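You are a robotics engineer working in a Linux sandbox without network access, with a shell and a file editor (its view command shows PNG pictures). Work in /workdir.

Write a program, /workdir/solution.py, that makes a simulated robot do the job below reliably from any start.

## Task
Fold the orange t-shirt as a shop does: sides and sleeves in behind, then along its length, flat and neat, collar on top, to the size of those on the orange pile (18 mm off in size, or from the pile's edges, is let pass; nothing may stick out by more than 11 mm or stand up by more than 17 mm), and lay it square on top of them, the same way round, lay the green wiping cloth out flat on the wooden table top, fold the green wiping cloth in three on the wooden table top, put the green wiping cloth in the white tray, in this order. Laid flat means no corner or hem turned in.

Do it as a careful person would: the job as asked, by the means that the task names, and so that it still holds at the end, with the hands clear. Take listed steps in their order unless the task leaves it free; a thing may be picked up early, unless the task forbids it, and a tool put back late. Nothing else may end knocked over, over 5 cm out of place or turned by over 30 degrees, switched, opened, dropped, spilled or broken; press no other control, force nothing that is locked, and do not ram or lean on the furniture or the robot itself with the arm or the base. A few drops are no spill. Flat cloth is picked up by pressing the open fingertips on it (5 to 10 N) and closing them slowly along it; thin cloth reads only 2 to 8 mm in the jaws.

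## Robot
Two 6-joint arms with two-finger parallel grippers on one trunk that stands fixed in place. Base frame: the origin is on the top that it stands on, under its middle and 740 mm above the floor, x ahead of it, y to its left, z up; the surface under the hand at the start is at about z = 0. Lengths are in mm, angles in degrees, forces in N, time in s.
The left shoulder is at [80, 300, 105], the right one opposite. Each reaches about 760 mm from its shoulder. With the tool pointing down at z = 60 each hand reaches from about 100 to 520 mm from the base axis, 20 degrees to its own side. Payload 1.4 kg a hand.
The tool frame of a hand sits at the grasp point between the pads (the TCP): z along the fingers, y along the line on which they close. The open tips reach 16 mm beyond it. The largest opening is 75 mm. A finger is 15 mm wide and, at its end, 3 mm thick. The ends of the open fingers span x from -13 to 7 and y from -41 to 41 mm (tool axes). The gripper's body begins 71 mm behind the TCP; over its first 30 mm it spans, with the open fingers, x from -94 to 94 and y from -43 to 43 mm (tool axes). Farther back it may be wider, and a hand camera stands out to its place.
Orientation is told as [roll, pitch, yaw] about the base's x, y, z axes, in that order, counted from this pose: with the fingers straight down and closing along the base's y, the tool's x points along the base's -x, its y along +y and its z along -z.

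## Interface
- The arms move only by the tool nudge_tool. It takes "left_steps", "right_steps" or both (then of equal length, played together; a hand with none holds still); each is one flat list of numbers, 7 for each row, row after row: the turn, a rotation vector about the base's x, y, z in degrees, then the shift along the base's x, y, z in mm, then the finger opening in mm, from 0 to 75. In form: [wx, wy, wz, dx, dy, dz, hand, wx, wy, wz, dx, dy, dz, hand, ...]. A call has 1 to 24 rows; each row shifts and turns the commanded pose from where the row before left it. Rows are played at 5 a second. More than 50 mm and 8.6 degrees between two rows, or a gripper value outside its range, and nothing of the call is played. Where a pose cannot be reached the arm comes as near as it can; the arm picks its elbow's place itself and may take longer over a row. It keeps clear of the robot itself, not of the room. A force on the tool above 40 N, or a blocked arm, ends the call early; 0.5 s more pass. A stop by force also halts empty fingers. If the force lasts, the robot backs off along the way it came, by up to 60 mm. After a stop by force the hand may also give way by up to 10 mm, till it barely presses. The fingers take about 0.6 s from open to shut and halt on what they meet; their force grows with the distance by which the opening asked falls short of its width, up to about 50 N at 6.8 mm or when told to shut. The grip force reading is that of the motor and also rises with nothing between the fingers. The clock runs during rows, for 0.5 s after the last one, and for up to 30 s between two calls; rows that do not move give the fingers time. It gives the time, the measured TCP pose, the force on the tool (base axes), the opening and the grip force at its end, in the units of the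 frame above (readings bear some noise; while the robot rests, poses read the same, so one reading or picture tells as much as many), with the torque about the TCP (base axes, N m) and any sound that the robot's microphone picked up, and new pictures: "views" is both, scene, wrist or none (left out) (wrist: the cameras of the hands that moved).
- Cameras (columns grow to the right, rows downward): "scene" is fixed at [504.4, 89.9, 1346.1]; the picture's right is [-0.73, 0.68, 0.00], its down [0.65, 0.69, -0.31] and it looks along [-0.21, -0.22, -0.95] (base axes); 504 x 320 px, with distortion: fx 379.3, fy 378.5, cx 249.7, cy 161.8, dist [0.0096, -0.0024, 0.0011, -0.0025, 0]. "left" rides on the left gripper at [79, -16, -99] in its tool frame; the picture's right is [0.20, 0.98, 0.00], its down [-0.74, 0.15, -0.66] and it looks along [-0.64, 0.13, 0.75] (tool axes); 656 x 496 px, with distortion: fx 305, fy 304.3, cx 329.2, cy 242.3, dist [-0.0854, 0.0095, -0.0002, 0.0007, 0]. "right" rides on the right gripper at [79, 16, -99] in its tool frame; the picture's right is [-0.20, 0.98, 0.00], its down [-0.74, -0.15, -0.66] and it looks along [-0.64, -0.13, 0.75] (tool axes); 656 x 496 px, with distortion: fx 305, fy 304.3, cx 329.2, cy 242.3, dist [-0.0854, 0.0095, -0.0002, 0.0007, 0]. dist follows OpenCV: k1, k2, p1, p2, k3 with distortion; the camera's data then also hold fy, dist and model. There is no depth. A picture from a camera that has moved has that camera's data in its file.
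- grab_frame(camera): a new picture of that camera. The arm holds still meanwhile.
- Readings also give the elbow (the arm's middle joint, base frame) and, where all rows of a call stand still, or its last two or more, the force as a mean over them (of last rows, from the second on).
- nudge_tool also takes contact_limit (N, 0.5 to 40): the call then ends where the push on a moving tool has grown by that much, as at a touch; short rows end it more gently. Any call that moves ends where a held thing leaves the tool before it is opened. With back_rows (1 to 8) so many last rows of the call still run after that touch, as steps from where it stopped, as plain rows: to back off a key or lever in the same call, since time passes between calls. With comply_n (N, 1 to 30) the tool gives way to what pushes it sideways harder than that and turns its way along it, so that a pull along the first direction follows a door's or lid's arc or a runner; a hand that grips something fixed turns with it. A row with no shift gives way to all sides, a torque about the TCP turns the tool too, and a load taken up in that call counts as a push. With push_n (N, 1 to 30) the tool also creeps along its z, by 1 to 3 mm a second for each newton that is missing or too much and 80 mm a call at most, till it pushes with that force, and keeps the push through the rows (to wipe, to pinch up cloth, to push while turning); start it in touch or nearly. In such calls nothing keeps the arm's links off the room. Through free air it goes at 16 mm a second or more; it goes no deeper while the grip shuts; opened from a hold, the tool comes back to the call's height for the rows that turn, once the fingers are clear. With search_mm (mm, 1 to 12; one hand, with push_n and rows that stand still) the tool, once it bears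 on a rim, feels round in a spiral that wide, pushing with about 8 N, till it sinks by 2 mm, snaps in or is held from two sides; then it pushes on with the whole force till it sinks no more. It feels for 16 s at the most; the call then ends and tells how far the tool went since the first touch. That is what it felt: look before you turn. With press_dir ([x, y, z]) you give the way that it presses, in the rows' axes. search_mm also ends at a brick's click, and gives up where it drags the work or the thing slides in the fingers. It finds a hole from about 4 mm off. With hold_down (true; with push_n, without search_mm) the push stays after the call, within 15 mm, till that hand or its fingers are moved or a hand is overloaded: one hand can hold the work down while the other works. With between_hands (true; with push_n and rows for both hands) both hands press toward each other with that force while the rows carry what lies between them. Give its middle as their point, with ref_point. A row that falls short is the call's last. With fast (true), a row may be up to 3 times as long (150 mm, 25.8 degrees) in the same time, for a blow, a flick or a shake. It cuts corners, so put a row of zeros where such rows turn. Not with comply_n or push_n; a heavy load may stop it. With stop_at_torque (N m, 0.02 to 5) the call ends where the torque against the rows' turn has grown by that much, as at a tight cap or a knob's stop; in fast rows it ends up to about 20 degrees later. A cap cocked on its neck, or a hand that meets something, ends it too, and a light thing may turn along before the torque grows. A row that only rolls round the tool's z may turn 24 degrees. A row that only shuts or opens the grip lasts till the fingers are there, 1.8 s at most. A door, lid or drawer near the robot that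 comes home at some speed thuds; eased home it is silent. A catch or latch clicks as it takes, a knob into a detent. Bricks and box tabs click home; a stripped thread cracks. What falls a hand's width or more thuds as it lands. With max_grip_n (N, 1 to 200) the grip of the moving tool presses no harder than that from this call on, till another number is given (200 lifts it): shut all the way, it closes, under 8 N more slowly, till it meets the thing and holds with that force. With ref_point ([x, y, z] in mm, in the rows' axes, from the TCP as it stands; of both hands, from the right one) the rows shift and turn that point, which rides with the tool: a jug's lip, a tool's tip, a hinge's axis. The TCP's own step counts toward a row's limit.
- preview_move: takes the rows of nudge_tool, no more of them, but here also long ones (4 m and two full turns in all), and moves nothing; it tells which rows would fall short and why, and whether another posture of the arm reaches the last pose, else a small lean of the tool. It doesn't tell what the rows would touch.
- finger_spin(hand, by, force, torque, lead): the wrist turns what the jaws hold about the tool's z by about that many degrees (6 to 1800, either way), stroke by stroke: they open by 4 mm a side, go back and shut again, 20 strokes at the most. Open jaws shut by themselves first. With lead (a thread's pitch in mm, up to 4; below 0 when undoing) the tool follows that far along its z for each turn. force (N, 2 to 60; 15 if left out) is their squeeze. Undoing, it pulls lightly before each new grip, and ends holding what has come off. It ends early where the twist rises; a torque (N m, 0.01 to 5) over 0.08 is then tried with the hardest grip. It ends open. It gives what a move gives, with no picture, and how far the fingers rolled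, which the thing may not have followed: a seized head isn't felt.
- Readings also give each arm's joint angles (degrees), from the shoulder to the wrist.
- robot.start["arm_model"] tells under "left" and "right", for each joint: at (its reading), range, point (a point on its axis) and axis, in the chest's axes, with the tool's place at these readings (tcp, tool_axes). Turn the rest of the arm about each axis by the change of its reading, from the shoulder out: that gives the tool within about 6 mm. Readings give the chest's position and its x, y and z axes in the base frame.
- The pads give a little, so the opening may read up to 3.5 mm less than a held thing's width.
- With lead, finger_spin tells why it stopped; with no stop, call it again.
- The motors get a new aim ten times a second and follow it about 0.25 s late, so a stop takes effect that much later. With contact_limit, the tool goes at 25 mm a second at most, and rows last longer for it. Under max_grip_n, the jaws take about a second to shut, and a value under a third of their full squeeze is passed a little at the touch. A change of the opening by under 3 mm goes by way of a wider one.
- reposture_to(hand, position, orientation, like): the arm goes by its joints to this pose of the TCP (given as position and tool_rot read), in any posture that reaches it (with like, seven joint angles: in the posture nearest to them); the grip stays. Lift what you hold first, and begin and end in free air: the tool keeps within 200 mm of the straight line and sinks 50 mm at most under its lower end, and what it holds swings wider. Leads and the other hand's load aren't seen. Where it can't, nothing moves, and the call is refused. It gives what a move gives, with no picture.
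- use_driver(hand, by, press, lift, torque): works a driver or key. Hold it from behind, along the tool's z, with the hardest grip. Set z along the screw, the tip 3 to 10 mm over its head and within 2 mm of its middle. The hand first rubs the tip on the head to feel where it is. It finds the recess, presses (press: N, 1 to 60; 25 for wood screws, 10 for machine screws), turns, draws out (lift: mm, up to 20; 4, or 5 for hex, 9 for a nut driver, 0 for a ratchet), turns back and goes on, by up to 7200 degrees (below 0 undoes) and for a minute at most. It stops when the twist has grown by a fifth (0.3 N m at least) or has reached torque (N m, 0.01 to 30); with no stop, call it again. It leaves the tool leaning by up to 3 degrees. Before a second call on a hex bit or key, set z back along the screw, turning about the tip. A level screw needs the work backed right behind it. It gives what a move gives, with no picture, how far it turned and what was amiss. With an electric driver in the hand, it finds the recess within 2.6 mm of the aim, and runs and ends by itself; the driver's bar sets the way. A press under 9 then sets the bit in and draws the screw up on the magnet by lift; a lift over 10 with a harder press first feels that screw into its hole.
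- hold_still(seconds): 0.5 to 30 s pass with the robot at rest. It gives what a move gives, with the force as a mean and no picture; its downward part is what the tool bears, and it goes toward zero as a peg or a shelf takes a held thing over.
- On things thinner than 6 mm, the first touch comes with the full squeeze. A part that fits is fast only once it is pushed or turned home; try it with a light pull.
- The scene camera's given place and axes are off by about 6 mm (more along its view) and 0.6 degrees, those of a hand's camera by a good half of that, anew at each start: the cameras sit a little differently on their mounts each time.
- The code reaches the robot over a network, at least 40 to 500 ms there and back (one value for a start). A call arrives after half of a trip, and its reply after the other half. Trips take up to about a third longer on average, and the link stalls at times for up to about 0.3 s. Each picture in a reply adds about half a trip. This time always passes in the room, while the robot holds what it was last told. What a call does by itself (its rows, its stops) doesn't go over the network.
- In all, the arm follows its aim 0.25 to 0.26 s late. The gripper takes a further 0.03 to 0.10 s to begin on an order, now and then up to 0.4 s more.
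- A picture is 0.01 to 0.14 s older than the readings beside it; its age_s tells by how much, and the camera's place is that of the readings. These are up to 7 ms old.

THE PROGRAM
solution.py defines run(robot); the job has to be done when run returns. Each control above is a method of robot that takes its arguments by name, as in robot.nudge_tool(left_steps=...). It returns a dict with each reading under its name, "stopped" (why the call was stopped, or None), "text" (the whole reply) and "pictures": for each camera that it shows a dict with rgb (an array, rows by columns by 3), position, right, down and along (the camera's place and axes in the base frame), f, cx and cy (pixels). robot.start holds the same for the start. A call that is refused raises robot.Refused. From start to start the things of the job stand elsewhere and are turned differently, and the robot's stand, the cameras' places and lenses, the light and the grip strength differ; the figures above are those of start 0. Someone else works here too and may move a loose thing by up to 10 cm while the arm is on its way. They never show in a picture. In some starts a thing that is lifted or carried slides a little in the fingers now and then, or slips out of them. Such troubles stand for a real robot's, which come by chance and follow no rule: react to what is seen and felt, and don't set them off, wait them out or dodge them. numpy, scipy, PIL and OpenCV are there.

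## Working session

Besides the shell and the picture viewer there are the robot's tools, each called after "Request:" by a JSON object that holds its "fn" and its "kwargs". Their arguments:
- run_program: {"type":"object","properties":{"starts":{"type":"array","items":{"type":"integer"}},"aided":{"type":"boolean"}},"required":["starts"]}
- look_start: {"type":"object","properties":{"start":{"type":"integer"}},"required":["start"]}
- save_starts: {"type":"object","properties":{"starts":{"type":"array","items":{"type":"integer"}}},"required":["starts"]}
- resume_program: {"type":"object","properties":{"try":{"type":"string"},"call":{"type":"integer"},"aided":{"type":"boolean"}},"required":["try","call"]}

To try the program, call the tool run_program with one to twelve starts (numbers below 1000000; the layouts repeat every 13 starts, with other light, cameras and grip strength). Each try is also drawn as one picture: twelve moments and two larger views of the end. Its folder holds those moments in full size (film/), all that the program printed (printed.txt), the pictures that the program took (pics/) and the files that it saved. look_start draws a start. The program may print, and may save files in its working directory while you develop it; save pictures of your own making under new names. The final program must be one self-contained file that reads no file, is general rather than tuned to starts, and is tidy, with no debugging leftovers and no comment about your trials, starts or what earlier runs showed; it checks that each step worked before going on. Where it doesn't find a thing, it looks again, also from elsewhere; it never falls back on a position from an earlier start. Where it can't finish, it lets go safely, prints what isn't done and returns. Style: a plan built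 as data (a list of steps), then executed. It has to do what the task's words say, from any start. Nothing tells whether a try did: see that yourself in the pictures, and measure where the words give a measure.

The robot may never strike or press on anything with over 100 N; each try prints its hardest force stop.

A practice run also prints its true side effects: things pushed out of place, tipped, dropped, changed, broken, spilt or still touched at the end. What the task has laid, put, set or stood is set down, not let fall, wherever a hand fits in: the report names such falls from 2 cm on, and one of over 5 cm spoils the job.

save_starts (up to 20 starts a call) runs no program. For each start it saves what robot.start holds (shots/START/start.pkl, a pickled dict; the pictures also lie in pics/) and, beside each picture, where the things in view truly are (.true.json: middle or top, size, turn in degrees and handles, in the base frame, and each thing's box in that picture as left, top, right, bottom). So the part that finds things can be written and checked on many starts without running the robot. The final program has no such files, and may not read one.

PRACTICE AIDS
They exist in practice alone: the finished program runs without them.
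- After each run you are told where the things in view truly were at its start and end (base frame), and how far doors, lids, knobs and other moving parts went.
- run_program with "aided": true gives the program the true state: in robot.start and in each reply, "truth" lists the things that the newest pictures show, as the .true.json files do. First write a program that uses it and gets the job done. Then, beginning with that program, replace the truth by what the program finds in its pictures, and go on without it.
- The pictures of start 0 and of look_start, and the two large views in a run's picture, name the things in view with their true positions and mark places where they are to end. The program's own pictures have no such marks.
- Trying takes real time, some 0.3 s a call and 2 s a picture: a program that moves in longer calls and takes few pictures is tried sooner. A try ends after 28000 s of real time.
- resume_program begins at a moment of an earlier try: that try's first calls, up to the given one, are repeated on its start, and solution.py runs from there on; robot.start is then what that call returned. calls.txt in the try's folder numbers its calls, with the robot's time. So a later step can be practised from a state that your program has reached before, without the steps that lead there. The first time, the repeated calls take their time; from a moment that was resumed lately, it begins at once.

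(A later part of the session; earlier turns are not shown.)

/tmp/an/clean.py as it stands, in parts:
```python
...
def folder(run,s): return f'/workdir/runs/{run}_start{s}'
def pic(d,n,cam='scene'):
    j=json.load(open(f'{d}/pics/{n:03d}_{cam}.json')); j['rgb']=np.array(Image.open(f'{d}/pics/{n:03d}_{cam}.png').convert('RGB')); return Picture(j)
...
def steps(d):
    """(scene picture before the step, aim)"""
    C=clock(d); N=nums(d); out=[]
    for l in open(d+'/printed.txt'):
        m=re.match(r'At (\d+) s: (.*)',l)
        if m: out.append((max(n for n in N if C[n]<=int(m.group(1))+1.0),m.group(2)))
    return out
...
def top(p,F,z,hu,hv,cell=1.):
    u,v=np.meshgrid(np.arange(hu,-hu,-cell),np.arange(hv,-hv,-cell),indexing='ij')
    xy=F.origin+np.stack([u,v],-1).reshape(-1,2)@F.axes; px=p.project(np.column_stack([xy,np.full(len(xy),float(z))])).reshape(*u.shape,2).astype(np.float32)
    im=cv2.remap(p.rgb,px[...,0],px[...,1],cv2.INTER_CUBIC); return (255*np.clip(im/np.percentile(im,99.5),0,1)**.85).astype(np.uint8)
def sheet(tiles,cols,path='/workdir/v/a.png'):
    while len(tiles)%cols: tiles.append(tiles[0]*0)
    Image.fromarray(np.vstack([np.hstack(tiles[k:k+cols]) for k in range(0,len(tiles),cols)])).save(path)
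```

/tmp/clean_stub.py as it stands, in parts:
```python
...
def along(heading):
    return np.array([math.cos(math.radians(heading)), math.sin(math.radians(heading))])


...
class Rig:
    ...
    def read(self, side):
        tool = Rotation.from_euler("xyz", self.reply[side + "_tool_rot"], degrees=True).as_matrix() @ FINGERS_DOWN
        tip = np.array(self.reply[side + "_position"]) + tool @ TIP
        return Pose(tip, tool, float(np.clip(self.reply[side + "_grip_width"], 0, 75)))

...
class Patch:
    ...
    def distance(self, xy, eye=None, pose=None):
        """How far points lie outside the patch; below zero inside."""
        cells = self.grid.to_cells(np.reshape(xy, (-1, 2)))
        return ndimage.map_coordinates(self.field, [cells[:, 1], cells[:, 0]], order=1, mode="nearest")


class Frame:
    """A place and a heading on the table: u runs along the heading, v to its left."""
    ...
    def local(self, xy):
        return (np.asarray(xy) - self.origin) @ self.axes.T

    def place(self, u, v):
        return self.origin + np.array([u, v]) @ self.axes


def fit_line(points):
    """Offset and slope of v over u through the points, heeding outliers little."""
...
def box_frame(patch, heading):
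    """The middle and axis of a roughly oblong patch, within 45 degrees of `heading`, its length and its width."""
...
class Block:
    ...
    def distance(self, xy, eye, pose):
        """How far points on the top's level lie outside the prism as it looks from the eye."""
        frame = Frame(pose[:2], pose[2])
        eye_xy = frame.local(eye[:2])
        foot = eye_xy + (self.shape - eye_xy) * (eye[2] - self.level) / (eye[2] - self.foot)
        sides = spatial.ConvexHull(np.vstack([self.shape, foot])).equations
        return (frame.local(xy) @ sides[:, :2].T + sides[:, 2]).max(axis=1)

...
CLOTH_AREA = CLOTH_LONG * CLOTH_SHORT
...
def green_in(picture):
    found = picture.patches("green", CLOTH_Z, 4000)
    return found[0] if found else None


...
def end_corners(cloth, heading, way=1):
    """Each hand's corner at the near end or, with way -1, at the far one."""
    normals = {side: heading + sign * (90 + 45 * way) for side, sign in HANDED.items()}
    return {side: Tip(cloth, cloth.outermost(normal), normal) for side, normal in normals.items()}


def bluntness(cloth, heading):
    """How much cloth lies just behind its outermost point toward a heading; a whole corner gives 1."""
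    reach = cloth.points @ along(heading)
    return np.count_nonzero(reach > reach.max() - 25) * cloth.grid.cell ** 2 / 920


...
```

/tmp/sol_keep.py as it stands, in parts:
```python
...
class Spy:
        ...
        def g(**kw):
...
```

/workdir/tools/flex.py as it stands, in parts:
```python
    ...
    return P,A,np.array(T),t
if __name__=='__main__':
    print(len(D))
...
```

View /workdir/v/a.png

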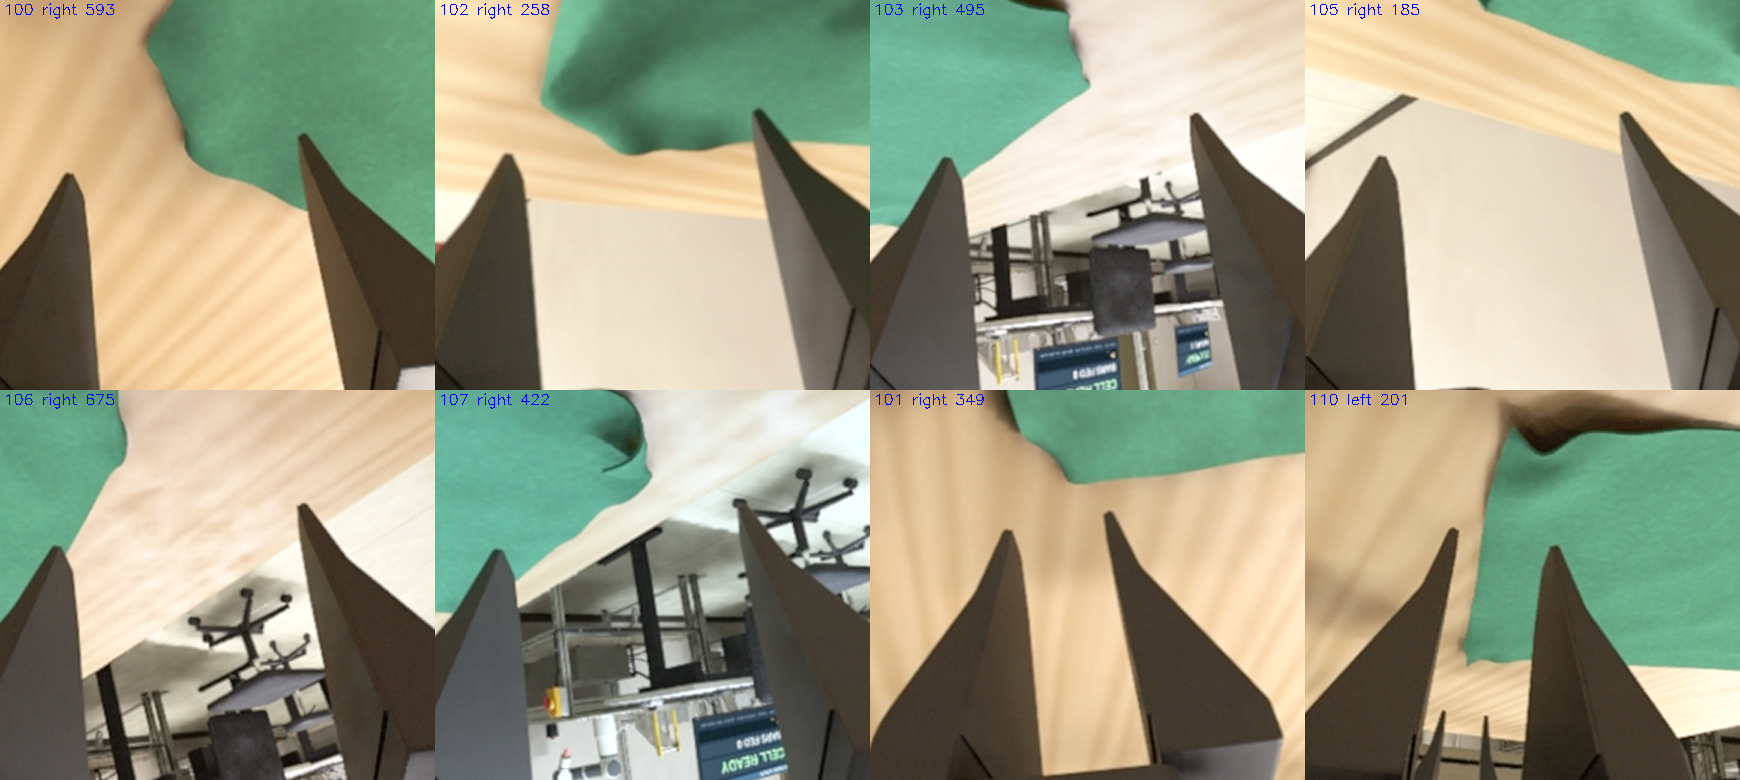

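```bash
cd /workdir && cat /tmp/an/clean.py; python3 /tmp/an/ears.py; ls runs | tail -50 | tr '\n' ' '; grep -n -A28 "STEP lay the green" runs/038_start*/log.txt | sed -n 100,175p | cut -c1-330; nproc
```

```text
import json,glob,re,sys,pickle,os
from PIL import Image
S={}; exec(open('/workdir/old/final_039.py').read(),S); globals().update({k:v for k,v in S.items() if not k.startswith('__')})
np.set_printoptions(precision=1,suppress=True,linewidth=200)
def folder(run,s): return f'/workdir/runs/{run}_start{s}'
def pic(d,n,cam='scene'):
    j=json.load(open(f'{d}/pics/{n:03d}_{cam}.json')); j['rgb']=np.array(Image.open(f'{d}/pics/{n:03d}_{cam}.png').convert('RGB')); return Picture(j)
def nums(d,cam='scene'): return sorted(int(os.path.basename(f).split('_')[0]) for f in glob.glob(f'{d}/pics/*_{cam}.png'))
def clock(d):
    N=sorted(int(os.path.basename(f).split('_')[0]) for f in glob.glob(f'{d}/pics/*.png'))[3:]
    T=[float(l.split()[1]) for l in open(d+'/calls.txt') if 'grab' in l]; assert len(N)==len(T)
    return {0:0.,**dict(zip(N,T))}
def steps(d):
    """(scene picture before the step, aim)"""
    C=clock(d); N=nums(d); out=[]
    for l in open(d+'/printed.txt'):
        m=re.match(r'At (\d+) s: (.*)',l)
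        if m: out.append((max(n for n in N if C[n]<=int(m.group(1))+1.0),m.group(2)))
    return out
def things(s): 
    j=json.load(open(f'/workdir/shots/{s}/pics/000_scene.true.json')); return j if isinstance(j,list) else j['things']
def top(p,F,z,hu,hv,cell=1.):
    u,v=np.meshgrid(np.arange(hu,-hu,-cell),np.arange(hv,-hv,-cell),indexing='ij')
    xy=F.origin+np.stack([u,v],-1).reshape(-1,2)@F.axes; px=p.project(np.column_stack([xy,np.full(len(xy),float(z))])).reshape(*u.shape,2).astype(np.float32)
    im=cv2.remap(p.rgb,px[...,0],px[...,1],cv2.INTER_CUBIC); return (255*np.clip(im/np.percentile(im,99.5),0,1)**.85).astype(np.uint8)
def sheet(tiles,cols,path='/workdir/v/a.png'):
    while len(tiles)%cols: tiles.append(tiles[0]*0)
    Image.fromarray(np.vstack([np.hstack(tiles[k:k+cols]) for k in range(0,len(tiles),cols)])).save(path)
037 38 -30:21/1,2/13,-2/7,11/7  sm30:21/1,2/13,-2/6,12/1  sm30:21/1,2/13,-2/6,11/1  sm30:20/1,2/12,-2/6,12/1  +30:-6/1,23/20,22/17,-2/4  -30:-3/1,13/21,4/17,3/4
037 39 +k30:16/6,-2/4,42/1,-8/1  -30r:35/12,-5/7,3/4,-1/1  sm30:19/21,-4/7,1/3,-1/1  sm30:22/21,-4/7,1/3,-1/1  sm30:20/21,-3/7,0/2,-0/1  -30:31/20,1/16,-1/1,7/1  sm30:19/23,3/17,-1/1,7/1  sm30:17/23,3/17,-4/1,7/1  sm30:18/23,3/17,-4/1,7/1  -30:30/20,-2/11,13/1,6/1  sm30:10/22,-1/11,12/1,6/1
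037 40 -30:-9/1,5/12,1/4,-4/8
037 41 +k30:-4/2,14/9,11/8,-2/10  +30:-1/1,18/12,12/7,3/15  -30:-2/1,13/10,20/7,0/13  sm30:-2/1,13/10,15/2,1/14
037 43 -30:-1/8,23/14,-5/1,-4/4  sm30:1/7,21/16,-4/1,-4/4  +30:36/22,-1/1,6/24,3/1  -30:32/24,-3/1,1/12,16/1  sm30:32/24,-3/1,1/12,21/1  sm30:21/24,-2/1,1/10,21/1
037 44 +k30:33/39,22/18,13/20,-6/1  +k30:-4/2,0/1,5/1,-6/1  -30:-3/4,-1/1,2/1,3/2
037 47 +k30:45/20,-2/6,1/12,-2/1  -30r:33/19,2/1,10/1,15/1  -30:29/17,-5/1,2/1,7/1
037 49 -30:3/1,-1/3,-4/8,27/1  sm30:4/1,-2/3,-3/8,28/1  sm30:4/1,-2/3,-3/8,32/1  sm30:4/1,-2/3,-3/8,31/1  -30:-6/5,23/16,2/5,-3/1
037 50 +k30ll:-0/9,18/13,19/1,-3/15  -30:-5/8,10/13,16/1,-2/9
037 55 +k30rl:-1/3,17/12,14/1,-1/1  +30:18/11,4/-20,-4/1,23/1  -30:25/20,-4/9,1/4,19/1  sm30:17/20,-4/10,1/4,19/1
037 59 -30l:7/16,-6/1,13/1,22/4  -30:18/7,21/1,-2/1,-7/7  sm30:19/1,22/1,-2/1,-7/7
038 54 -21r:4/13,11/11,1/1,-4/6  -16lrlrr:8/11,-2/1,9/1,-2/1
038 56 -16:40/5,5/13,-3/2,-5/7  -21:24/5,19/1,7/17,-5/1
038 57 -21l:-3/9,19/1,8/1,-1/13  -16rrr:17/23,-6/1,-5/1,25/17
038 60 -16:-3/2,-4/1,8/1,-3/9  -21l:-1/9,-4/1,-0/8,-4/3
038 68 -16ll:-6/6,13/19,-3/4,-3/1
038 73 +16r:8/15,-0/-1,25/1,-5/1  -16:-2/9,12/9,11/10,-3/11
038 78 -21r:-6/1,11/10,2/4,-2/3  -16r:25/1,22/19,3/5,-2/2  -21l:1/8,-1/1,8/15,4/1  -16:45/1,15/16,4/2,-1/3
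038 81 -16lll:33/22,-2/6,2/1,-3/3
038 94 -21:1/13,-6/1,-3/1,9/1  -16r:-6/8,12/12,3/1,-2/1
+ 30 4 clean share FL FR NL NR [50. 50. 25. 75.] <13 [50. 50. 75. 75.] all 0.0 0.0
+ 16 1 clean share FL FR NL NR [  0. 100.   0. 100.] <13 [100. 100.   0. 100.] all 0.0 0.0
- 30 18 clean share FL FR NL NR [44.4 66.7 72.2 55.6] <13 [50.  77.8 83.3 72.2] all 0.11 0.11
- 21 7 clean share FL FR NL NR [85.7 42.9 57.1 85.7] <13 [ 85.7  71.4 100.  100. ] all 0.14 0.71
- 16 10 clean share FL FR NL NR [40. 50. 70. 90.] <13 [ 50.  70. 100.  90.] all 0.0 0.4
+k 30 7 clean share FL FR NL NR [ 57.1  42.9  28.6 100. ] <13 [ 57.1  42.9  57.1 100. ] all 0.14 0.14
sm 30 20 clean share FL FR NL NR [25. 85. 90. 40.] <13 [35. 90. 95. 70.] all 0.0 0.1
033_start13 033_start2 033_start25 033_start3 033_start30 033_start31 033_start32 033_start34 033_start37 033_start42 033_start7 033_start9 034_start21 035_start21 037_start38 037_start39 037_start40 037_start41 037_start43 037_start44 037_start45 037_start47 037_start49 037_start50 037_start55 037_start59 038_start52 038_start54 038_start56 038_start57 038_start60 038_start65 038_start67 038_start68 038_start73 038_start78 038_start81 038_start94 039_start100 039_start101 039_start102 039_start103 039_start104 039_start105 039_start106 039_start107 039_start108 039_start109 039_start110 039_start111 runs/038_start52/log.txt-265-218 above    t=358.7 |r [ 580.8 -270.2   41.9] err[ 1.   2.8 -0.1] rot[ 0.2 -0.   0.5] F[0.2 0.2 1.1] w53.9 
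runs/038_start52/log.txt-266-edge right MiddleGrip [ 579.1 -256. ] [ 579.1 -256. ] bite 44 head 2 tilt (18, 0) normal 92 fit 0.79 [  7.  -11.8 -10.7   0.9   5.9  -2.6]
runs/038_start52/log.txt-267-221 press    t=361.8 |r [ 573.4 -261.9    2.5] err[16.6 -1.9 25.7] rot[ 0.2 -4.5 -0.1] F[-2.4 -1.6  7.1] w54.3 
runs/038_start52/log.txt-268-222 shut     t=364.6 |r [ 576.6 -276.9    2.5] err[22.8 17.5 31.9] rot[ 2.5 -6.2  0.5] F[ 1.7  2.3 10.6] w3.0 
runs/038_start52/log.txt-269-223 held     t=365.8 |r [ 576.2 -282.3    6.9] err[ 2.2  5.9 -0.6] rot[ 0.7 -0.5  0. ] F[1.4 0.2 0.1] w3.0 
runs/038_start52/log.txt-270-224 carry    t=367.0 |r [ 575.2 -286.4  106.2] err[  1.3   1.8 -13.8] rot[-0.6  1.  -0.2] F[ 2.   0.  -0.4] w3.0 
runs/038_start52/log.txt-271-227 carry    t=374.2 |r [ 283.9 -555.4   18.6] err[-1.1  4.6  2.6] rot[ 0.3 -0.   0.4] F[-1.2  2.1 -0.1] w3.0 
runs/038_start52/log.txt-272-TRUTH 228 374.2 {'centre': [265.0, -494.0, 15.0], 'top_z': 48.0, 'own_corners': [[211.0, -418.0, 15.0], [309.0, -445.0, 1.0], [242.0, -390.0, 1.0], [285.0, -528.0, 36.0]], 'lies_open': 0.2}
runs/038_start52/log.txt-273-tail [ 216. -388.] 181
runs/038_start52/log.txt-274-229 free     t=377.3 |r [ 287.  -592.5   70.4] err[ 2.   3.5 -0.6] rot[-0.2 -0.2  0.1] F[-1.   2.6 -1.5] w21.8 
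runs/038_start52/log.txt-275-230 above    t=379.2 |r [ 224.5 -403.4   45.7] err[2.4 0.2 2.2] rot[ 0.5 -0.5 -0.5] F[ 1.1 -0.5 -0.5] w53.9 
runs/038_start52/log.txt-276-edge right TipGrip [ 218.9 -386.8] [ 222.8 -387. ] bite 42.0 head 11 tilt (0, 0) normal 101 fit 0.64 [ -0.4 -24.7 -11.2  -4.5   3.6  -6.2]
runs/038_start52/log.txt-277-233 press    t=382.8 |r [ 226.4 -377.2    2.4] err[ 4.2 -2.2  6.4] rot[-0.7 -1.  -0. ] F[0.7 0.9 7. ] w52.5 
runs/038_start52/log.txt-278-234 shut     t=385.7 |r [ 229.9 -402.1    2.7] err[0.6 1.7 9.4] rot[-0.8 -0.6  0. ] F[-0.8  3.4 11.7] w6.8 
runs/038_start52/log.txt-279-235 held     t=387.1 |r [ 228.8 -403.1    6.6] err[-2.   0.4 -1.4] rot[-0.2  0.4 -0.2] F[-1.5  1.   0.9] w3.2 
runs/038_start52/log.txt-280-236 carry    t=388.2 |r [ 231.6 -403.7  117.5] err[ 0.7 -0.2 -2.5] rot[-0.7 -0.2  0.1] F[-1.2  1.1 -0.3] w3.2 
runs/038_start52/log.txt-281-239 carry    t=395.6 |r [ 285.  -555.1   18.8] err[-0.   4.9  2.8] rot[-0.1  0.1  0.8] F[-1.5  2.1  1. ] w2.8 
runs/038_start52/log.txt-282-TRUTH 240 395.6 {'centre': [310.0, -424.0, 10.0], 'top_z': 30.0, 'own_corners': [[249.0, -228.0, 1.0], [400.0, -281.0, 1.0], [300.0, -557.0, 21.0], [316.0, -498.0, 1.0]], 'lies_open': 0.36}
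runs/038_start52/log.txt-283-tail [ 248. -248.] 309
runs/038_start52/log.txt-284-241 free     t=398.8 |r [ 286.6 -595.5   72.2] err[1.6 0.5 1.2] rot[-0.4 -0.2  0. ] F[-2.   2.4 -1.1] w21.9 
--
runs/038_start52/log.txt:338:STEP lay the green cloth out call 282 t 469.3
runs/038_start52/log.txt-339-TRUTH 284 471.6 {'centre': [495.0, -244.0, 2.0], 'top_z': 17.0, 'own_corners': [[341.0, -412.0, 17.0], [280.0, -173.0, 1.0], [646.0, -70.0, 1.0], [697.0, -306.0, 11.0]], 'lies_open': 0.98}
runs/038_start52/log.txt-340-green [ 491.7 -257.8] 0.99 [[288.0, -189.0], [343.0, -420.0]] 238 1.03 [] True
runs/038_start52/log.txt-341-285 above    t=474.9 |l [ 290.8 -204.2   68.8] err[ 0.3 -2.   9.6] rot[-1.  -0.1  0.1] F[-0.2 -0.6 -0.3] w32.8 |r [ 344.4 -414.4   47.1] err[ 1.7 -2.7  4.2] rot[-0.7 -0.5  0.4] F[-0.2 -0.2  0.1] w32.0 
runs/038_start52/log.txt-342-edge left TipGrip [ 284.7 -203.7] [ 284.5 -201.2] bite 22.0 head -75 tilt (24, 0) normal 195 fit 0.98 [ 6.3  7.8 -9.9  1.2  3.4  1.9]
runs/038_start52/log.txt-343-edge right TipGrip [ 337.  -413.4] [ 335.7 -413.9] bite 22.0 head -73 tilt (0, 0) normal -163 fit 0.96 [ -0.3 -17.8   0.1  -0.5   0.1   1.7]
runs/038_start52/log.txt-344-289 press    t=478.3 |l [ 283.2 -206.1   16.5] err[  9.7 -12.4  28. ] rot[-4.5 -1.7  0. ] F[0.5 2.3 6.2] w32.3 |r [ 338.7 -393.3    0.4] err[ 5.7 -0.8  8.6] rot[-0.1 -1.5  0.3] F[-0.6 -0.8  4.6] w32.0 
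runs/038_start52/log.txt-345-290 shut     t=480.4 |l [ 295.8 -200.8   15.9] err[  0.7 -18.7  34.8] rot[-5.1 -1.5 -0.7] F[-2.9  2.6  5.5] w2.0 |r [ 351.2 -388.7   -1.2] err[-2.1 -0.8  9.6] rot[ 0.1 -0.3  0.2] F[-3.   0.   5.9] w0.9 
runs/038_start52/log.txt-346-291 held     t=481.5 |l [ 298.1 -202.7   19.1] err[-1.3  0.6 -5.4] rot[ 0.6  0.4 -0. ] F[-0.9 -0.2 -0.4] w2.0 |r [ 355.2 -390.3    6.5] err[-1.8 -0.6 -1.4] rot[-0.5  0.3  0.2] F[-1.   1.2 -0.1] w0.9 
runs/038_start52/log.txt-347-MISS ['right']
runs/038_start52/log.txt-348-292 free     t=483.6 |r [ 343.4 -392.9   57.3] err[-0.3  0.9 -5.5] rot[-0.4  0.6  0. ] F[ 0.5  0.2 -1.1] w22.1 
runs/038_start52/log.txt-349-293 above    t=484.9 |r [ 344.3 -411.5   48.3] err[2.9 0.7 6.2] rot[ 0.  -0.8 -0.1] F[0.5 0.9 1.3] w32.1 
runs/038_start52/log.txt-350-edge right TipGrip [ 335.7 -413.9] [ 333.5 -403.4] bite 28.0 head -73 tilt (0, 0) normal -163 fit 0.92 [  8.1 -21.7  -0.3   0.2   0.1  -0.4]
runs/038_start52/log.txt-351-296 press    t=487.8 |r [ 333.3 -380.3    0. ] err[ 5.4 -1.   9.7] rot[ 0.2 -1.6  0.2] F[ 0.3 -1.1  6.6] w37.7 
runs/038_start52/log.txt-352-297 shut     t=490.1 |r [ 352.4 -373.9   -1.4] err[ 3.9 -0.1 10.9] rot[ 0.  -0.3 -0.1] F[-1.1 -1.2  7.3] w4.4 
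runs/038_start52/log.txt-353-298 held     t=491.6 |r [ 354.7 -372.5    6. ] err[ 2.5  0.9 -1.8] rot[-0.1 -0.2  0.1] F[0.8 0.  0.4] w1.8 
runs/038_start52/log.txt-354-lay slant 10 width 178 {'left': array([-75.,  -8.]), 'right': array([-73., -10.])}
runs/038_start52/log.txt-355-way -1 across ['left', 'right']
runs/038_start52/log.txt-356-299 carry    t=494.9 |l [ 323.6 -162.9  377.1] err[ 1.2 -0.7 -3.9] rot[ 0.1  1.  -0.4] F[ 1.3 -3.5  2.6] w2.0 |r [ 348.2 -337.5  380.6] err[ 3.2 -1.8 -0.4] rot[-1.3 -0.  -0.3] F[-0.2 -0.1  0.9] w1.8 
runs/038_start52/log.txt-357-300 carry    t=495.8 |l [ 323.6 -163.1  376.8] err[ 1.2 -0.9 -4.2] rot[ 0.1  1.  -0.4] F[ 0.5 -1.7  1. ] w2.0 |r [ 347.9 -350.5  379.1] err[ 0.8  1.1 -1.9] rot[-0.7  0.4 -0.1] F[-0.6  1.5 -1.3] w1.8 
runs/038_start52/log.txt-358-taut 191 189
runs/038_start52/log.txt-359-301 carry    t=496.8 |l [ 322.8 -167.   381.1] err[ 0.5 -4.8  0.1] rot[-1.1  0.6 -0.7] F[ 0.1 -2.1  1.7] w2.0 |r [ 347.4 -360.9  379.8] err[-1.8  6.6 -1.2] rot[0.4 0.6 0.5] F[ 0.1  3.4 -2. ] w1.8 
runs/038_start52/log.txt-360-taut 207 195
runs/038_start52/log.txt-361-302 carry    t=497.7 |l [ 319.4 -173.6  386.4] err[ -2.9 -11.4   5.4] rot[-2.7  0.4 -1.8] F[ 1.1 -3.6  0.7] w2.0 |r [ 349.1 -371.7  381. ] err[-2.1 11.6 -0. ] rot[0.8 0.2 1.2] F[ 0.7  4.8 -2.1] w1.8 
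runs/038_start52/log.txt-362-taut 223 200
runs/038_start52/log.txt-363-303 carry    t=500.3 |l [ 655.4 -115.8  399.5] err[-8.   1.9 18.5] rot[-1.3 -1.2 -0.8] F[-4.8  2.9 -1.5] w1.6 |r [ 687.2 -319.5  384.5] err[-3.2  4.8  3.5] rot[-0.6 -0.   0.7] F[-0.1  0.5  0.2] w1.8 
runs/038_start52/log.txt-364-TIMEUP
--
runs/038_start54/log.txt:4:STEP lay the green cloth out call 8 t 18.7
runs/038_start54/log.txt-5-TRUTH 10 20.2 {'centre': [171.0, -631.0, 16.0], 'top_z': 52.0, 'own_corners': [[224.0, -726.0, 1.0], [159.0, -712.0, 1.0], [66.0, -648.0, 1.0], [236.0, -661.0, 3.0]], 'lies_open': 0.27}
runs/038_start54/log.txt-6-green [ 165.5 -662. ] 0.26 [[58.0, -632.0], [124.0, -749.0]] 134 1.55 [] False
runs/038_start54/log.txt-7- 11 above    t=23.4 |r [  64.1 -654.9   51.1] err[-2.2 -1.   4.2] rot[-0.9  0.2 -0.5] F[ 0.6  0.7 -0.6] w48.0 
runs/038_start54/log.txt-8-edge right TipGrip [  54.  -660.8] [  54.4 -664.1] bite 39.0 head -60 tilt (0, 0) normal -150 fit 0.93 [-16.2 -46.3  -3.7   3.4  -0.4   2.6]
runs/038_start54/log.txt-9- 14 press    t=26.2 |r [  83.1 -610.8    7.8] err[-3.   0.2 12.7] rot[-0.6  0.4 -0.2] F[ 0.2 -1.2  7.8] w48.1 
runs/038_start54/log.txt-10- 15 shut     t=28.8 |r [ 102.9 -606.3    6.2] err[ -9.1 -12.2  15.3] rot[-2.9  1.3 -0.2] F[-2.6 -2.1 10.6] w3.4 
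runs/038_start54/log.txt-11- 16 held     t=29.6 |r [ 101.5 -598.4    9.7] err[-2.8  0.1 -2.2] rot[0.1 0.6 0.1] F[ 0.  -1.3 -0.6] w3.2 
runs/038_start54/log.txt-12- 17 carry    t=30.6 |r [ 102.  -596.6  113.1] err[-2.4  1.9 -6.9] rot[ 1.1 -0.1  0.1] F[-0.3  0.4 -0.3] w3.2 
runs/038_start54/log.txt-13- 20 carry    t=37.9 |r [ 283.3 -555.7   18.6] err[-1.7  4.3  2.6] rot[0.2 0.1 0.2] F[-2.   1.9 -0.4] w2.7 
runs/038_start54/log.txt-14-TRUTH 21 37.9 {'centre': [302.0, -361.0, 11.0], 'top_z': 31.0, 'own_corners': [[315.0, -170.0, 3.0], [317.0, -244.0, 1.0], [285.0, -571.0, 14.0], [315.0, -380.0, 1.0]], 'lies_open': 0.33}
runs/038_start54/log.txt-15-tail [ 318. -202.] 355
runs/038_start54/log.txt-16- 22 free     t=40.6 |r [ 283.5 -594.1   70.6] err[-1.5  1.9 -0.4] rot[-0.2 -0.1  0. ] F[ 0.9  0.4 -0.5] w21.6 
runs/038_start54/log.txt-17- 23 above    t=42.6 |r [ 316.2 -211.    51.3] err[-1.9  0.4  3.8] rot[ 0.5 -0.  -0.2] F[ 1.3 -0.4  0.1] w41.9 
runs/038_start54/log.txt-18-edge right TipGrip [ 316.  -200.6] [ 314.7 -202. ] bite 31.0 head 11 tilt (0, 0) normal 101 fit 0.95 [  0.5 -21.7  -6.7  -3.6   2.5   4.3]
runs/038_start54/log.txt-19- 26 press    t=45.2 |r [ 317.3 -190.     2.9] err[1.6 0.9 5.6] rot[ 0.7 -0.8  0.1] F[ 0.8 -0.4  3.7] w41.9 
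runs/038_start54/log.txt-20- 27 shut     t=47.6 |r [ 322.9 -206.6    3.6] err[3.5 9.7 9.6] rot[ 1.8 -1.  -0.4] F[1.1 2.6 8.4] w0.1 
runs/038_start54/log.txt-21- 28 held     t=48.5 |r [ 314.5 -210.2    6.3] err[-5.5  0.6 -5.4] rot[ 0.1  1.3 -0.2] F[-0.2  1.  -0.7] w0.0 
runs/038_start54/log.txt-22-MISS ['right']
runs/038_start54/log.txt-23- 29 free     t=50.5 |r [ 314.3 -198.1   59.6] err[-3.  -1.  -7.1] rot[ 0.1  1.1 -0.2] F[-0.7 -1.7 -1.6] w21.9 
runs/038_start54/log.txt-24- 30 above    t=51.7 |r [ 318.4 -209.9   50.6] err[1.8 2.5 3.9] rot[ 0.1 -0.9 -0.2] F[1.3 0.4 0.8] w40.9 
runs/038_start54/log.txt-25-edge right TipGrip [ 314.7 -202. ] [ 313.9 -201.1] bite 39.0 head 11 tilt (0, 0) normal 101 fit 0.92 [  7.  -18.7  -7.   -3.6   3.7   6. ]
runs/038_start54/log.txt-26- 33 press    t=54.3 |r [ 309.9 -197.     2.4] err[ 2.7 -1.8  6.7] rot[-0.1 -0.7  0. ] F[0.6 0.4 6.5] w48.9 
runs/038_start54/log.txt-27- 34 shut     t=56.9 |r [ 315.4 -215.3    3.2] err[ 3.7  7.9 10.3] rot[ 1.6 -1.2  0. ] F[-0.7  2.1  9.4] w2.3 
runs/038_start54/log.txt-28- 35 held     t=57.7 |r [ 308.8 -220.7    6. ] err[-5.4  0.1 -5.6] rot[-0.   1.2 -0.5] F[ 0.2 -0.1 -0.8] w2.3 
runs/038_start54/log.txt-29- 36 carry    t=58.8 |r [ 312.2 -221.5  113.6] err[-2.  -0.7 -6.4] rot[-0.8  0.6 -0.2] F[-0.6  0.1 -1.6] w2.3 
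runs/038_start54/log.txt-30- 39 carry    t=65.5 |r [ 283.2 -555.2   19.3] err[-1.8  4.8  3.3] rot[0.4 0.2 0.5] F[-2.   1.3  0.1] w2.3 
2
```

```bash
cd /workdir && cat src/d_see.py | sed -n 1,200p; grep -n "class Job" -A22 src/f_shirt.py
```

```text
# ------------------------------------------------------------------ seeing

TABLE = Grid((-80, 820), (-820, 480), 2.0)
CLOTH_Z = 3.0
FINGER = [(x, y, z) for z, xs, ys in ((16, (4, -10), (0, 3)), (-55, (16, -42), (0, 26)), (-72, (16, -42), (0, 26)))
          for x in xs for y in ys]
GRIPPER_BODY = [(x, y, z) for x in (-40, 15) for y in (-52, 52) for z in (-72, -100)]


class Picture(Camera):
    """A camera's picture with its colours sorted: a score above zero means cloth of that colour."""

    def __init__(self, picture):
        super().__init__(picture)
        smooth = cv2.GaussianBlur(self.rgb.astype(np.float32), (0, 0), 0.6)
        logs = np.log(smooth + 6)
        self.bright = smooth.max(axis=2)
        self.red, self.yellow = logs[..., 0] - logs[..., 1], logs[..., 1] - logs[..., 2]
        warm = self.red[(self.bright > 70) & (self.yellow > 0.2) & (self.red > 0.05)]
        split = 0.38
        for _ in range(4):
            low, high = warm[warm < split], warm[warm >= split]
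            if min(len(low), len(high)) > 500:
                split = float(np.clip((np.median(low) + np.median(high)) / 2, 0.32, 0.44))
        lit = np.percentile(self.bright[self.yellow > 0.2], 70) if len(warm) else 150
        split = split + 0.28 * np.maximum(1 - self.bright / lit, 0)
        self.wood = (self.red > -0.2) & (self.red < split) & (self.yellow > 0.1) & (self.bright > 35)
        tone = np.median((self.red + self.yellow)[self.wood & (self.yellow > 0.22)]) if self.wood.any() else 0.5
        grey = np.minimum(0.62 * tone - self.red - self.yellow, self.red + 0.2)
        white = np.minimum(grey, self.bright / 80 - 1)
        orange = np.minimum(self.red - split, self.yellow - 0.25)
        enclosed = cv2.morphologyEx(cv2.morphologyEx((orange > 0).astype(np.uint8), cv2.MORPH_OPEN, disc(1)), cv2.MORPH_CLOSE, disc(12))
        printed = ndimage.binary_fill_holes(enclosed) & (cv2.dilate((white > -0.2 * tone).astype(np.uint8), disc(3)) > 0)
        self.score = {"orange": np.where(printed, np.maximum(orange, 0.1), orange), "green": -0.2 - self.red,
                      "white": np.minimum(grey, self.bright / 35 - 1)}
        self.hidden = np.zeros(self.wood.shape, np.uint8)

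    def hide_gripper(self, pose):
        """Marks what the fingers and the gripper's body cover in a hand camera's picture."""
        parts = [[(x, sign * (pose.opening / 2 + y), z) for x, y, z in FINGER] for sign in (1, -1)] + [GRIPPER_BODY]
        for part in parts:
            pixels = self.project(pose.tcp + np.array(part) @ pose.tool.T)
            cv2.fillConvexPoly(self.hidden, cv2.convexHull(pixels[pixels[:, 0] > -5000].astype(np.int32)), 1)
        self.hidden = cv2.dilate(self.hidden, disc(9))

    def mount_error(self, hand):
        """How far a hand camera sits from its given place, in the tool's axes, going by the fingertips; None if they are unclear."""
        normals, ends = [], []
        for sign in (1, -1):
            end, inside = (hand.tcp + hand.tool @ [x, sign * (hand.opening / 2 + y), z] for x, y, z in ((5, 1.5, 16), (-6, 5, -8)))
            expected, seed = self.project([end, inside])
            col, row = seed.astype(int)
            dark = self.bright < 0.6 * self.bright[row, col] + 0.4 * np.percentile(self.bright[row - 45:row + 45, col - 45:col + 45], 75)
            labels = ndimage.label(cv2.morphologyEx(dark.astype(np.uint8), cv2.MORPH_OPEN, disc(2)))[0]
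            finger = np.argwhere((labels == labels[row, col]) & dark)[:, ::-1]
            near = finger[np.linalg.norm(finger - expected, axis=1) < 32]
            if len(near) < 100:
                return None
            reach = near @ unit(expected - seed)
            tip = near[reach > reach.max() - 2].mean(axis=0)
            if np.mean(np.linalg.norm(finger - tip, axis=1) < 10) * len(finger) > 125:
                return None
            ray = unit(self.rays(tip)[0])
            normals.append(np.eye(3) - np.outer(ray, ray))
            ends.append(end)
        eye = np.linalg.solve(sum(normals), sum(normal @ end for normal, end in zip(normals, ends)))
        sound = np.linalg.norm(normals[0] @ (eye - ends[0])) < 0.5 and np.linalg.norm(eye - self.position) < 16
        return (eye - self.position) @ hand.tool if sound else None

    def hide_arm(self, skeleton):
        radii = 55 * self.focal[0] / np.linalg.norm(skeleton - self.position, axis=1)
        for pixel, radius in zip(self.project(skeleton), radii):
            cv2.circle(self.hidden, (int(pixel[0]), int(pixel[1])), int(radius), 1, -1)

    def mapped(self, mask, level):
        """A mask of the picture on the table map, without what the robot hides."""
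        return TABLE.draw(self, (mask & (self.hidden == 0)).astype(np.uint8), level, cv2.INTER_NEAREST) > 0

    def patches(self, colour, level, least_area, within=True):
        """The areas of that colour on the table map, largest first."""
        mask = ((TABLE.draw(self, self.score[colour], level) > 0) & within).astype(np.uint8)
        labels, _ = ndimage.label(cv2.morphologyEx(mask, cv2.MORPH_OPEN, disc(1)))
        areas = np.bincount(labels.ravel())[1:] * TABLE.cell ** 2
        return [Patch(labels == k + 1, colour, level) for k in np.argsort(-areas) if areas[k] >= least_area]

    def edge_pixels(self, colour):
        """Pixels where a thing of that colour borders on bare wood, and for each a point just inside it."""
        cloth = cv2.morphologyEx(ndimage.binary_fill_holes(self.score[colour] > 0).astype(np.uint8), cv2.MORPH_OPEN, disc(2))
        wood = self.wood | ((colour == "green") & (self.red > 0.2) & (self.yellow > 0.1))
        wood = cv2.morphologyEx((wood & (cloth == 0)).astype(np.uint8), cv2.MORPH_OPEN, disc(2))
        dark = cv2.dilate(((self.bright < 40) & (self.red < 0.45) & (cloth == 0)).astype(np.uint8), disc(5)) * (colour != "green")
        rim = (cloth > cv2.erode(cloth, disc(1))) & (cv2.dilate(wood, disc(3)) > 0) & (dark == 0) & (self.hidden == 0)
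        rows, cols = np.nonzero(rim)
        pixels, slopes = np.column_stack([cols, rows]).astype(float), np.gradient(cv2.GaussianBlur(cloth.astype(np.float32), (0, 0), 3))
        return pixels, pixels + 20 * np.column_stack([slope[rows, cols] for slope in slopes[::-1]])


def disc(radius):
    return cv2.getStructuringElement(cv2.MORPH_ELLIPSE, (2 * radius + 1, 2 * radius + 1))


class Patch:
    """A connected area on the table map."""

    pose = doubt = np.zeros(0)

    def __init__(self, mask, colour, level, grid=TABLE):
        self.mask, self.colour, self.level, self.grid = ndimage.binary_fill_holes(mask), colour, level, grid
        rows, cols = np.nonzero(self.mask)
        self.points = grid.to_base(np.column_stack([cols, rows]))
        self.area = len(rows) * grid.cell ** 2
        self.centre = self.points.mean(axis=0)
        inside = self.mask.astype(np.uint8)
        contour = max(cv2.findContours(inside, cv2.RETR_EXTERNAL, cv2.CHAIN_APPROX_NONE)[0], key=len)
        self.outline = grid.to_base(contour[:, 0])
        inner, outer = (cv2.distanceTransform(m, cv2.DIST_L2, cv2.DIST_MASK_PRECISE) for m in (inside, 1 - inside))
        self.field = cv2.GaussianBlur(np.where(self.mask, 0.5 - inner, outer - 0.5).astype(float), (0, 0), 1.0) * grid.cell

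    def hull(self):
        """The patch with its notches filled."""
        cells = cv2.convexHull(np.round(self.grid.to_cells(self.outline)).astype(np.int32))
        return Patch(cv2.fillConvexPoly(np.zeros(self.mask.shape, np.uint8), cells, 1) > 0, self.colour, self.level, self.grid)

    def bays(self):
        """The hollows of the outline: for each its depth, its innermost point and the two points between which it lies."""
        ends, count = np.sort(spatial.ConvexHull(self.outline).vertices), len(self.outline)
        for first, last in zip(ends, np.roll(ends, -1)):
            shore = self.outline[(first + np.arange((last - first) % count + 1)) % count]
            depths = np.abs(Frame(shore[0], heading_of(shore[-1] - shore[0])).local(shore)[:, 1])
            yield depths.max(), shore[np.argmax(depths)], shore[[0, -1]]

    def outermost(self, heading):
        reach = self.outline @ along(heading)
        return self.outline[reach > reach.max() - 2].mean(axis=0)

    def distance(self, xy, eye=None, pose=None):
        """How far points lie outside the patch; below zero inside."""
        cells = self.grid.to_cells(np.reshape(xy, (-1, 2)))
        return ndimage.map_coordinates(self.field, [cells[:, 1], cells[:, 0]], order=1, mode="nearest")


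class Frame:
    """A place and a heading on the table: u runs along the heading, v to its left."""

    def __init__(self, origin, heading):
        self.origin, self.heading = np.array(origin, float), wrap(heading)
        self.axes = np.array([along(heading), along(heading + 90)])

    def local(self, xy):
        return (np.asarray(xy) - self.origin) @ self.axes.T

    def place(self, u, v):
        return self.origin + np.array([u, v]) @ self.axes


def fit_line(points):
    """Offset and slope of v over u through the points, heeding outliers little."""
    u, v = np.asarray(points, float).T
    weights = np.ones(len(u))
    for _ in range(6):
        slope, offset = np.polyfit(u, v, 1, w=weights)
        weights = 1 / np.sqrt(1 + ((v - offset - slope * u) / 3) ** 2)
    return offset, slope


def box_frame(patch, heading):
    """The middle and axis of a roughly oblong patch, within 45 degrees of `heading`, its length and its width."""
    centre, _, angle = cv2.minAreaRect(patch.outline.astype(np.float32))
    frame = Frame(centre, heading + wrap(angle - heading, 90))
    for _ in range(2):
        local = frame.local(patch.outline)
        low, high = local[:, 0].min(), local[:, 0].max()
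        inset = min(35, (high - low) / 4)
        sides = local[(local[:, 0] > low + inset) & (local[:, 0] < high - inset)]
        middle = (sides[:, 1].min() + sides[:, 1].max()) / 2
        left, right = fit_line(sides[sides[:, 1] > middle]), fit_line(sides[sides[:, 1] < middle])
        frame = Frame(frame.place((low + high) / 2, (left[0] + right[0]) / 2),
                      frame.heading + math.degrees((left[1] + right[1]) / 2))
    return frame, np.ptp(frame.local(patch.outline)[:, 0]), left[0] - right[0]


class Block:
    """An upright prism on the table whose outline is known and whose pose (x, y, heading) is sought."""

    doubt = np.array([25.0, 25.0, 8.0])

    def __init__(self, colour, half_outline, foot, level):
        half = np.array(half_outline, float)
        self.colour, self.foot, self.level = colour, foot, level
        self.shape, self.pose = np.vstack([half, half[::-1] * [1, -1]]), None
        self.length, self.width = np.ptp(self.shape, axis=0)

    @property
    def frame(self):
        return Frame(self.pose[:2], self.pose[2])

    def distance(self, xy, eye, pose):
        """How far points on the top's level lie outside the prism as it looks from the eye."""
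14:class Job:
15-    """What is known so far about the things on the table."""
16-
17-    def __init__(self):
18-        self.pile = Block("orange", PILE_OUTLINE, 6.0, 33.0)
19-        self.shirt_at = self.axis = self.green_at = self.mat = self.tray = None
20-        self.stacked, self.smoothings, self.lays = False, 0, []
21-
22-
23-def find_shirt(rig, job, level):
24-    """The shirt's patch on the table map; the pile is found along with it."""
25-    pile = job.pile
26-
27-    def shirt_in(picture):
28-        eye = picture.position
29-        above = eye[:2] + (TABLE.points().reshape(-1, 2) - eye[:2]) * (eye[2] - pile.level) / (eye[2] - level)
30-        clear = pile.pose is None or pile.distance(above, eye, pile.pose).reshape(TABLE.shape) > 5
31-        found = picture.patches("orange", level, 100000 if job.shirt_at is None else 30000, clear)
32-        near = [patch for patch in found if job.shirt_at is None or np.linalg.norm(patch.centre - job.shirt_at) < 200]
33-        return near[0] if near else None
34-
35-    def pile_in(picture):
36-        inside = picture.mapped(picture.score["orange"] > 0, pile.level) & (shirt.field > 12)
```

```bash
cd /workdir && cat > /tmp/an/loc.py <<'EOF'
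exec(open('/tmp/an/clean.py').read())
import ast
def local_gaps(g,F,L,W):
    P=F.local(g.outline); out=[]
    for su in (1,-1):
        for sv in (1,-1):
            Q=P*[su,sv]-[L/2,W/2]
            side=Q[(Q[:,0]<-35)&(Q[:,0]>-130)&(Q[:,1]>-35)]; end=Q[(Q[:,1]<-35)&(Q[:,1]>-130)&(Q[:,0]>-35)]
            if min(len(side),len(end))<10: out.append(50); continue
            a,b=fit_line(side); c,d=fit_line(end[:,::-1])
            u=(c+d*a)/(1-b*d); v=a+b*u
            out.append(g.distance(F.place(su*(u+L/2),sv*(v+W/2)))[0])
    return np.array(out)
if __name__=='__main__':
  tiles=[]
  for s in range(100,112):
    d=folder('039',s)
    for n,a in steps(d):
        if 'green' not in a or a.startswith(('put','bring')) or 'far' in a: continue
        p=pic(d,n); g=green_in(p)
        if g is None or g.area/CLOTH_AREA<.88: continue
        F,L,W=box_frame(g,8); C=[F.place(u*L/2,v*W/2) for u in(1,-1) for v in(1,-1)]
        gaps=g.distance(C); lg=local_gaps(g,F,L,W); bl=[bluntness(g,F.heading+k) for k in (45,-45,135,-135)]
        ec=end_corners(g,8); span=np.linalg.norm(ec['left'].xy-ec['right'].xy)
        if s==106: print(n,round(g.area/CLOTH_AREA,2),round(L),round(W),round(span),np.array(bl),gaps,lg)
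        if L>368:
          for k in range(4):
            if lg[k]>6.5 or gaps[k]>10:
              im=top(p,Frame(C[k]-12*along(F.heading+(45,-45,135,-135)[k]),F.heading+(0,-90,90,180)[k]),3,36,36,.5).copy()
              cv2.putText(im,f'{lg[k]:.0f} g{gaps[k]:.0f} b{bl[k]:.1f}',(2,140),0,.5,(255,255,255),1); cv2.putText(im,f"{s} {('FL','FR','NL','NR')[k]}",(70,12),0,.45,(0,0,255),1); tiles.append((lg[k],im))
  tiles.sort(key=lambda t:t[0]); print(len(tiles)); sheet([t[1] for t in tiles],11)
EOF
python3 /tmp/an/loc.py
```

```text
322 0.92 351 247 230 [1.1 1.  1.  1.4] [ 5.5  7.7  9.8 12.6] [ 5.6  5.   3.9 11.5]
338 0.91 348 247 230 [1.  1.  1.3 1.4] [ 5.4  8.7 17.1 11.9] [ 4.1  4.5  8.6 11.2]
353 0.91 345 248 230 [1.  1.  1.4 1.4] [ 4.6  7.  16.4 12.8] [ 4.6  4.  11.6 11.9]
381 0.89 346 248 236 [1.  0.8 1.7 1.1] [18.8  1.1 21.2  7.1] [ 4.8 -2.6 18.9  5.6]
407 0.93 349 250 236 [1.  1.  1.2 1.3] [ 6.1  4.7 11.3 12.3] [ 5.3  4.4  7.5 10.1]
422 0.91 344 250 232 [1.  0.9 1.2 1.5] [ 6.7  4.6 10.2 14.9] [ 4.3  4.8  8.7 10.7]
439 0.92 349 249 241 [1.1 0.9 1.7 1.1] [ 6.9  3.8 22.   6.2] [ 4.1  0.1 18.8  5.8]
466 0.93 348 249 235 [1.1 0.9 1.  1.4] [ 7.5  5.6  7.8 13.9] [ 6.6  4.3  6.7 11.5]
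482 0.9 342 249 232 [1.1 1.  1.2 1.3] [ 7.4  6.6 10.3 14.6] [ 4.7  4.6 10.3  9.7]
502 0.9 348 244 239 [1.  0.9 2.  0.9] [ 8.1  8.1 24.3  2.6] [ 4.   0.9 22.6  3.5]
654 0.98 383 245 241 [1.3 1.  1.1 1.1] [21.8  5.7  7.4 15.5] [ 9.   4.8  7.1 10.2]
673 0.94 375 246 222 [1.5 0.9 0.7 1. ] [22.4  3.4 27.6  8.7] [14.2  2.8 -0.5  8.5]
681 0.94 376 245 222 [1.5 0.9 0.7 1. ] [22.5  3.8 27.3  8.4] [14.   2.6 -0.5  8.4]
738 0.99 383 245 233 [1.  1.  1.1 1.1] [ 4.6  7.1 22.8  8.3] [2.2 2.6 5.8 7.5]
80
```

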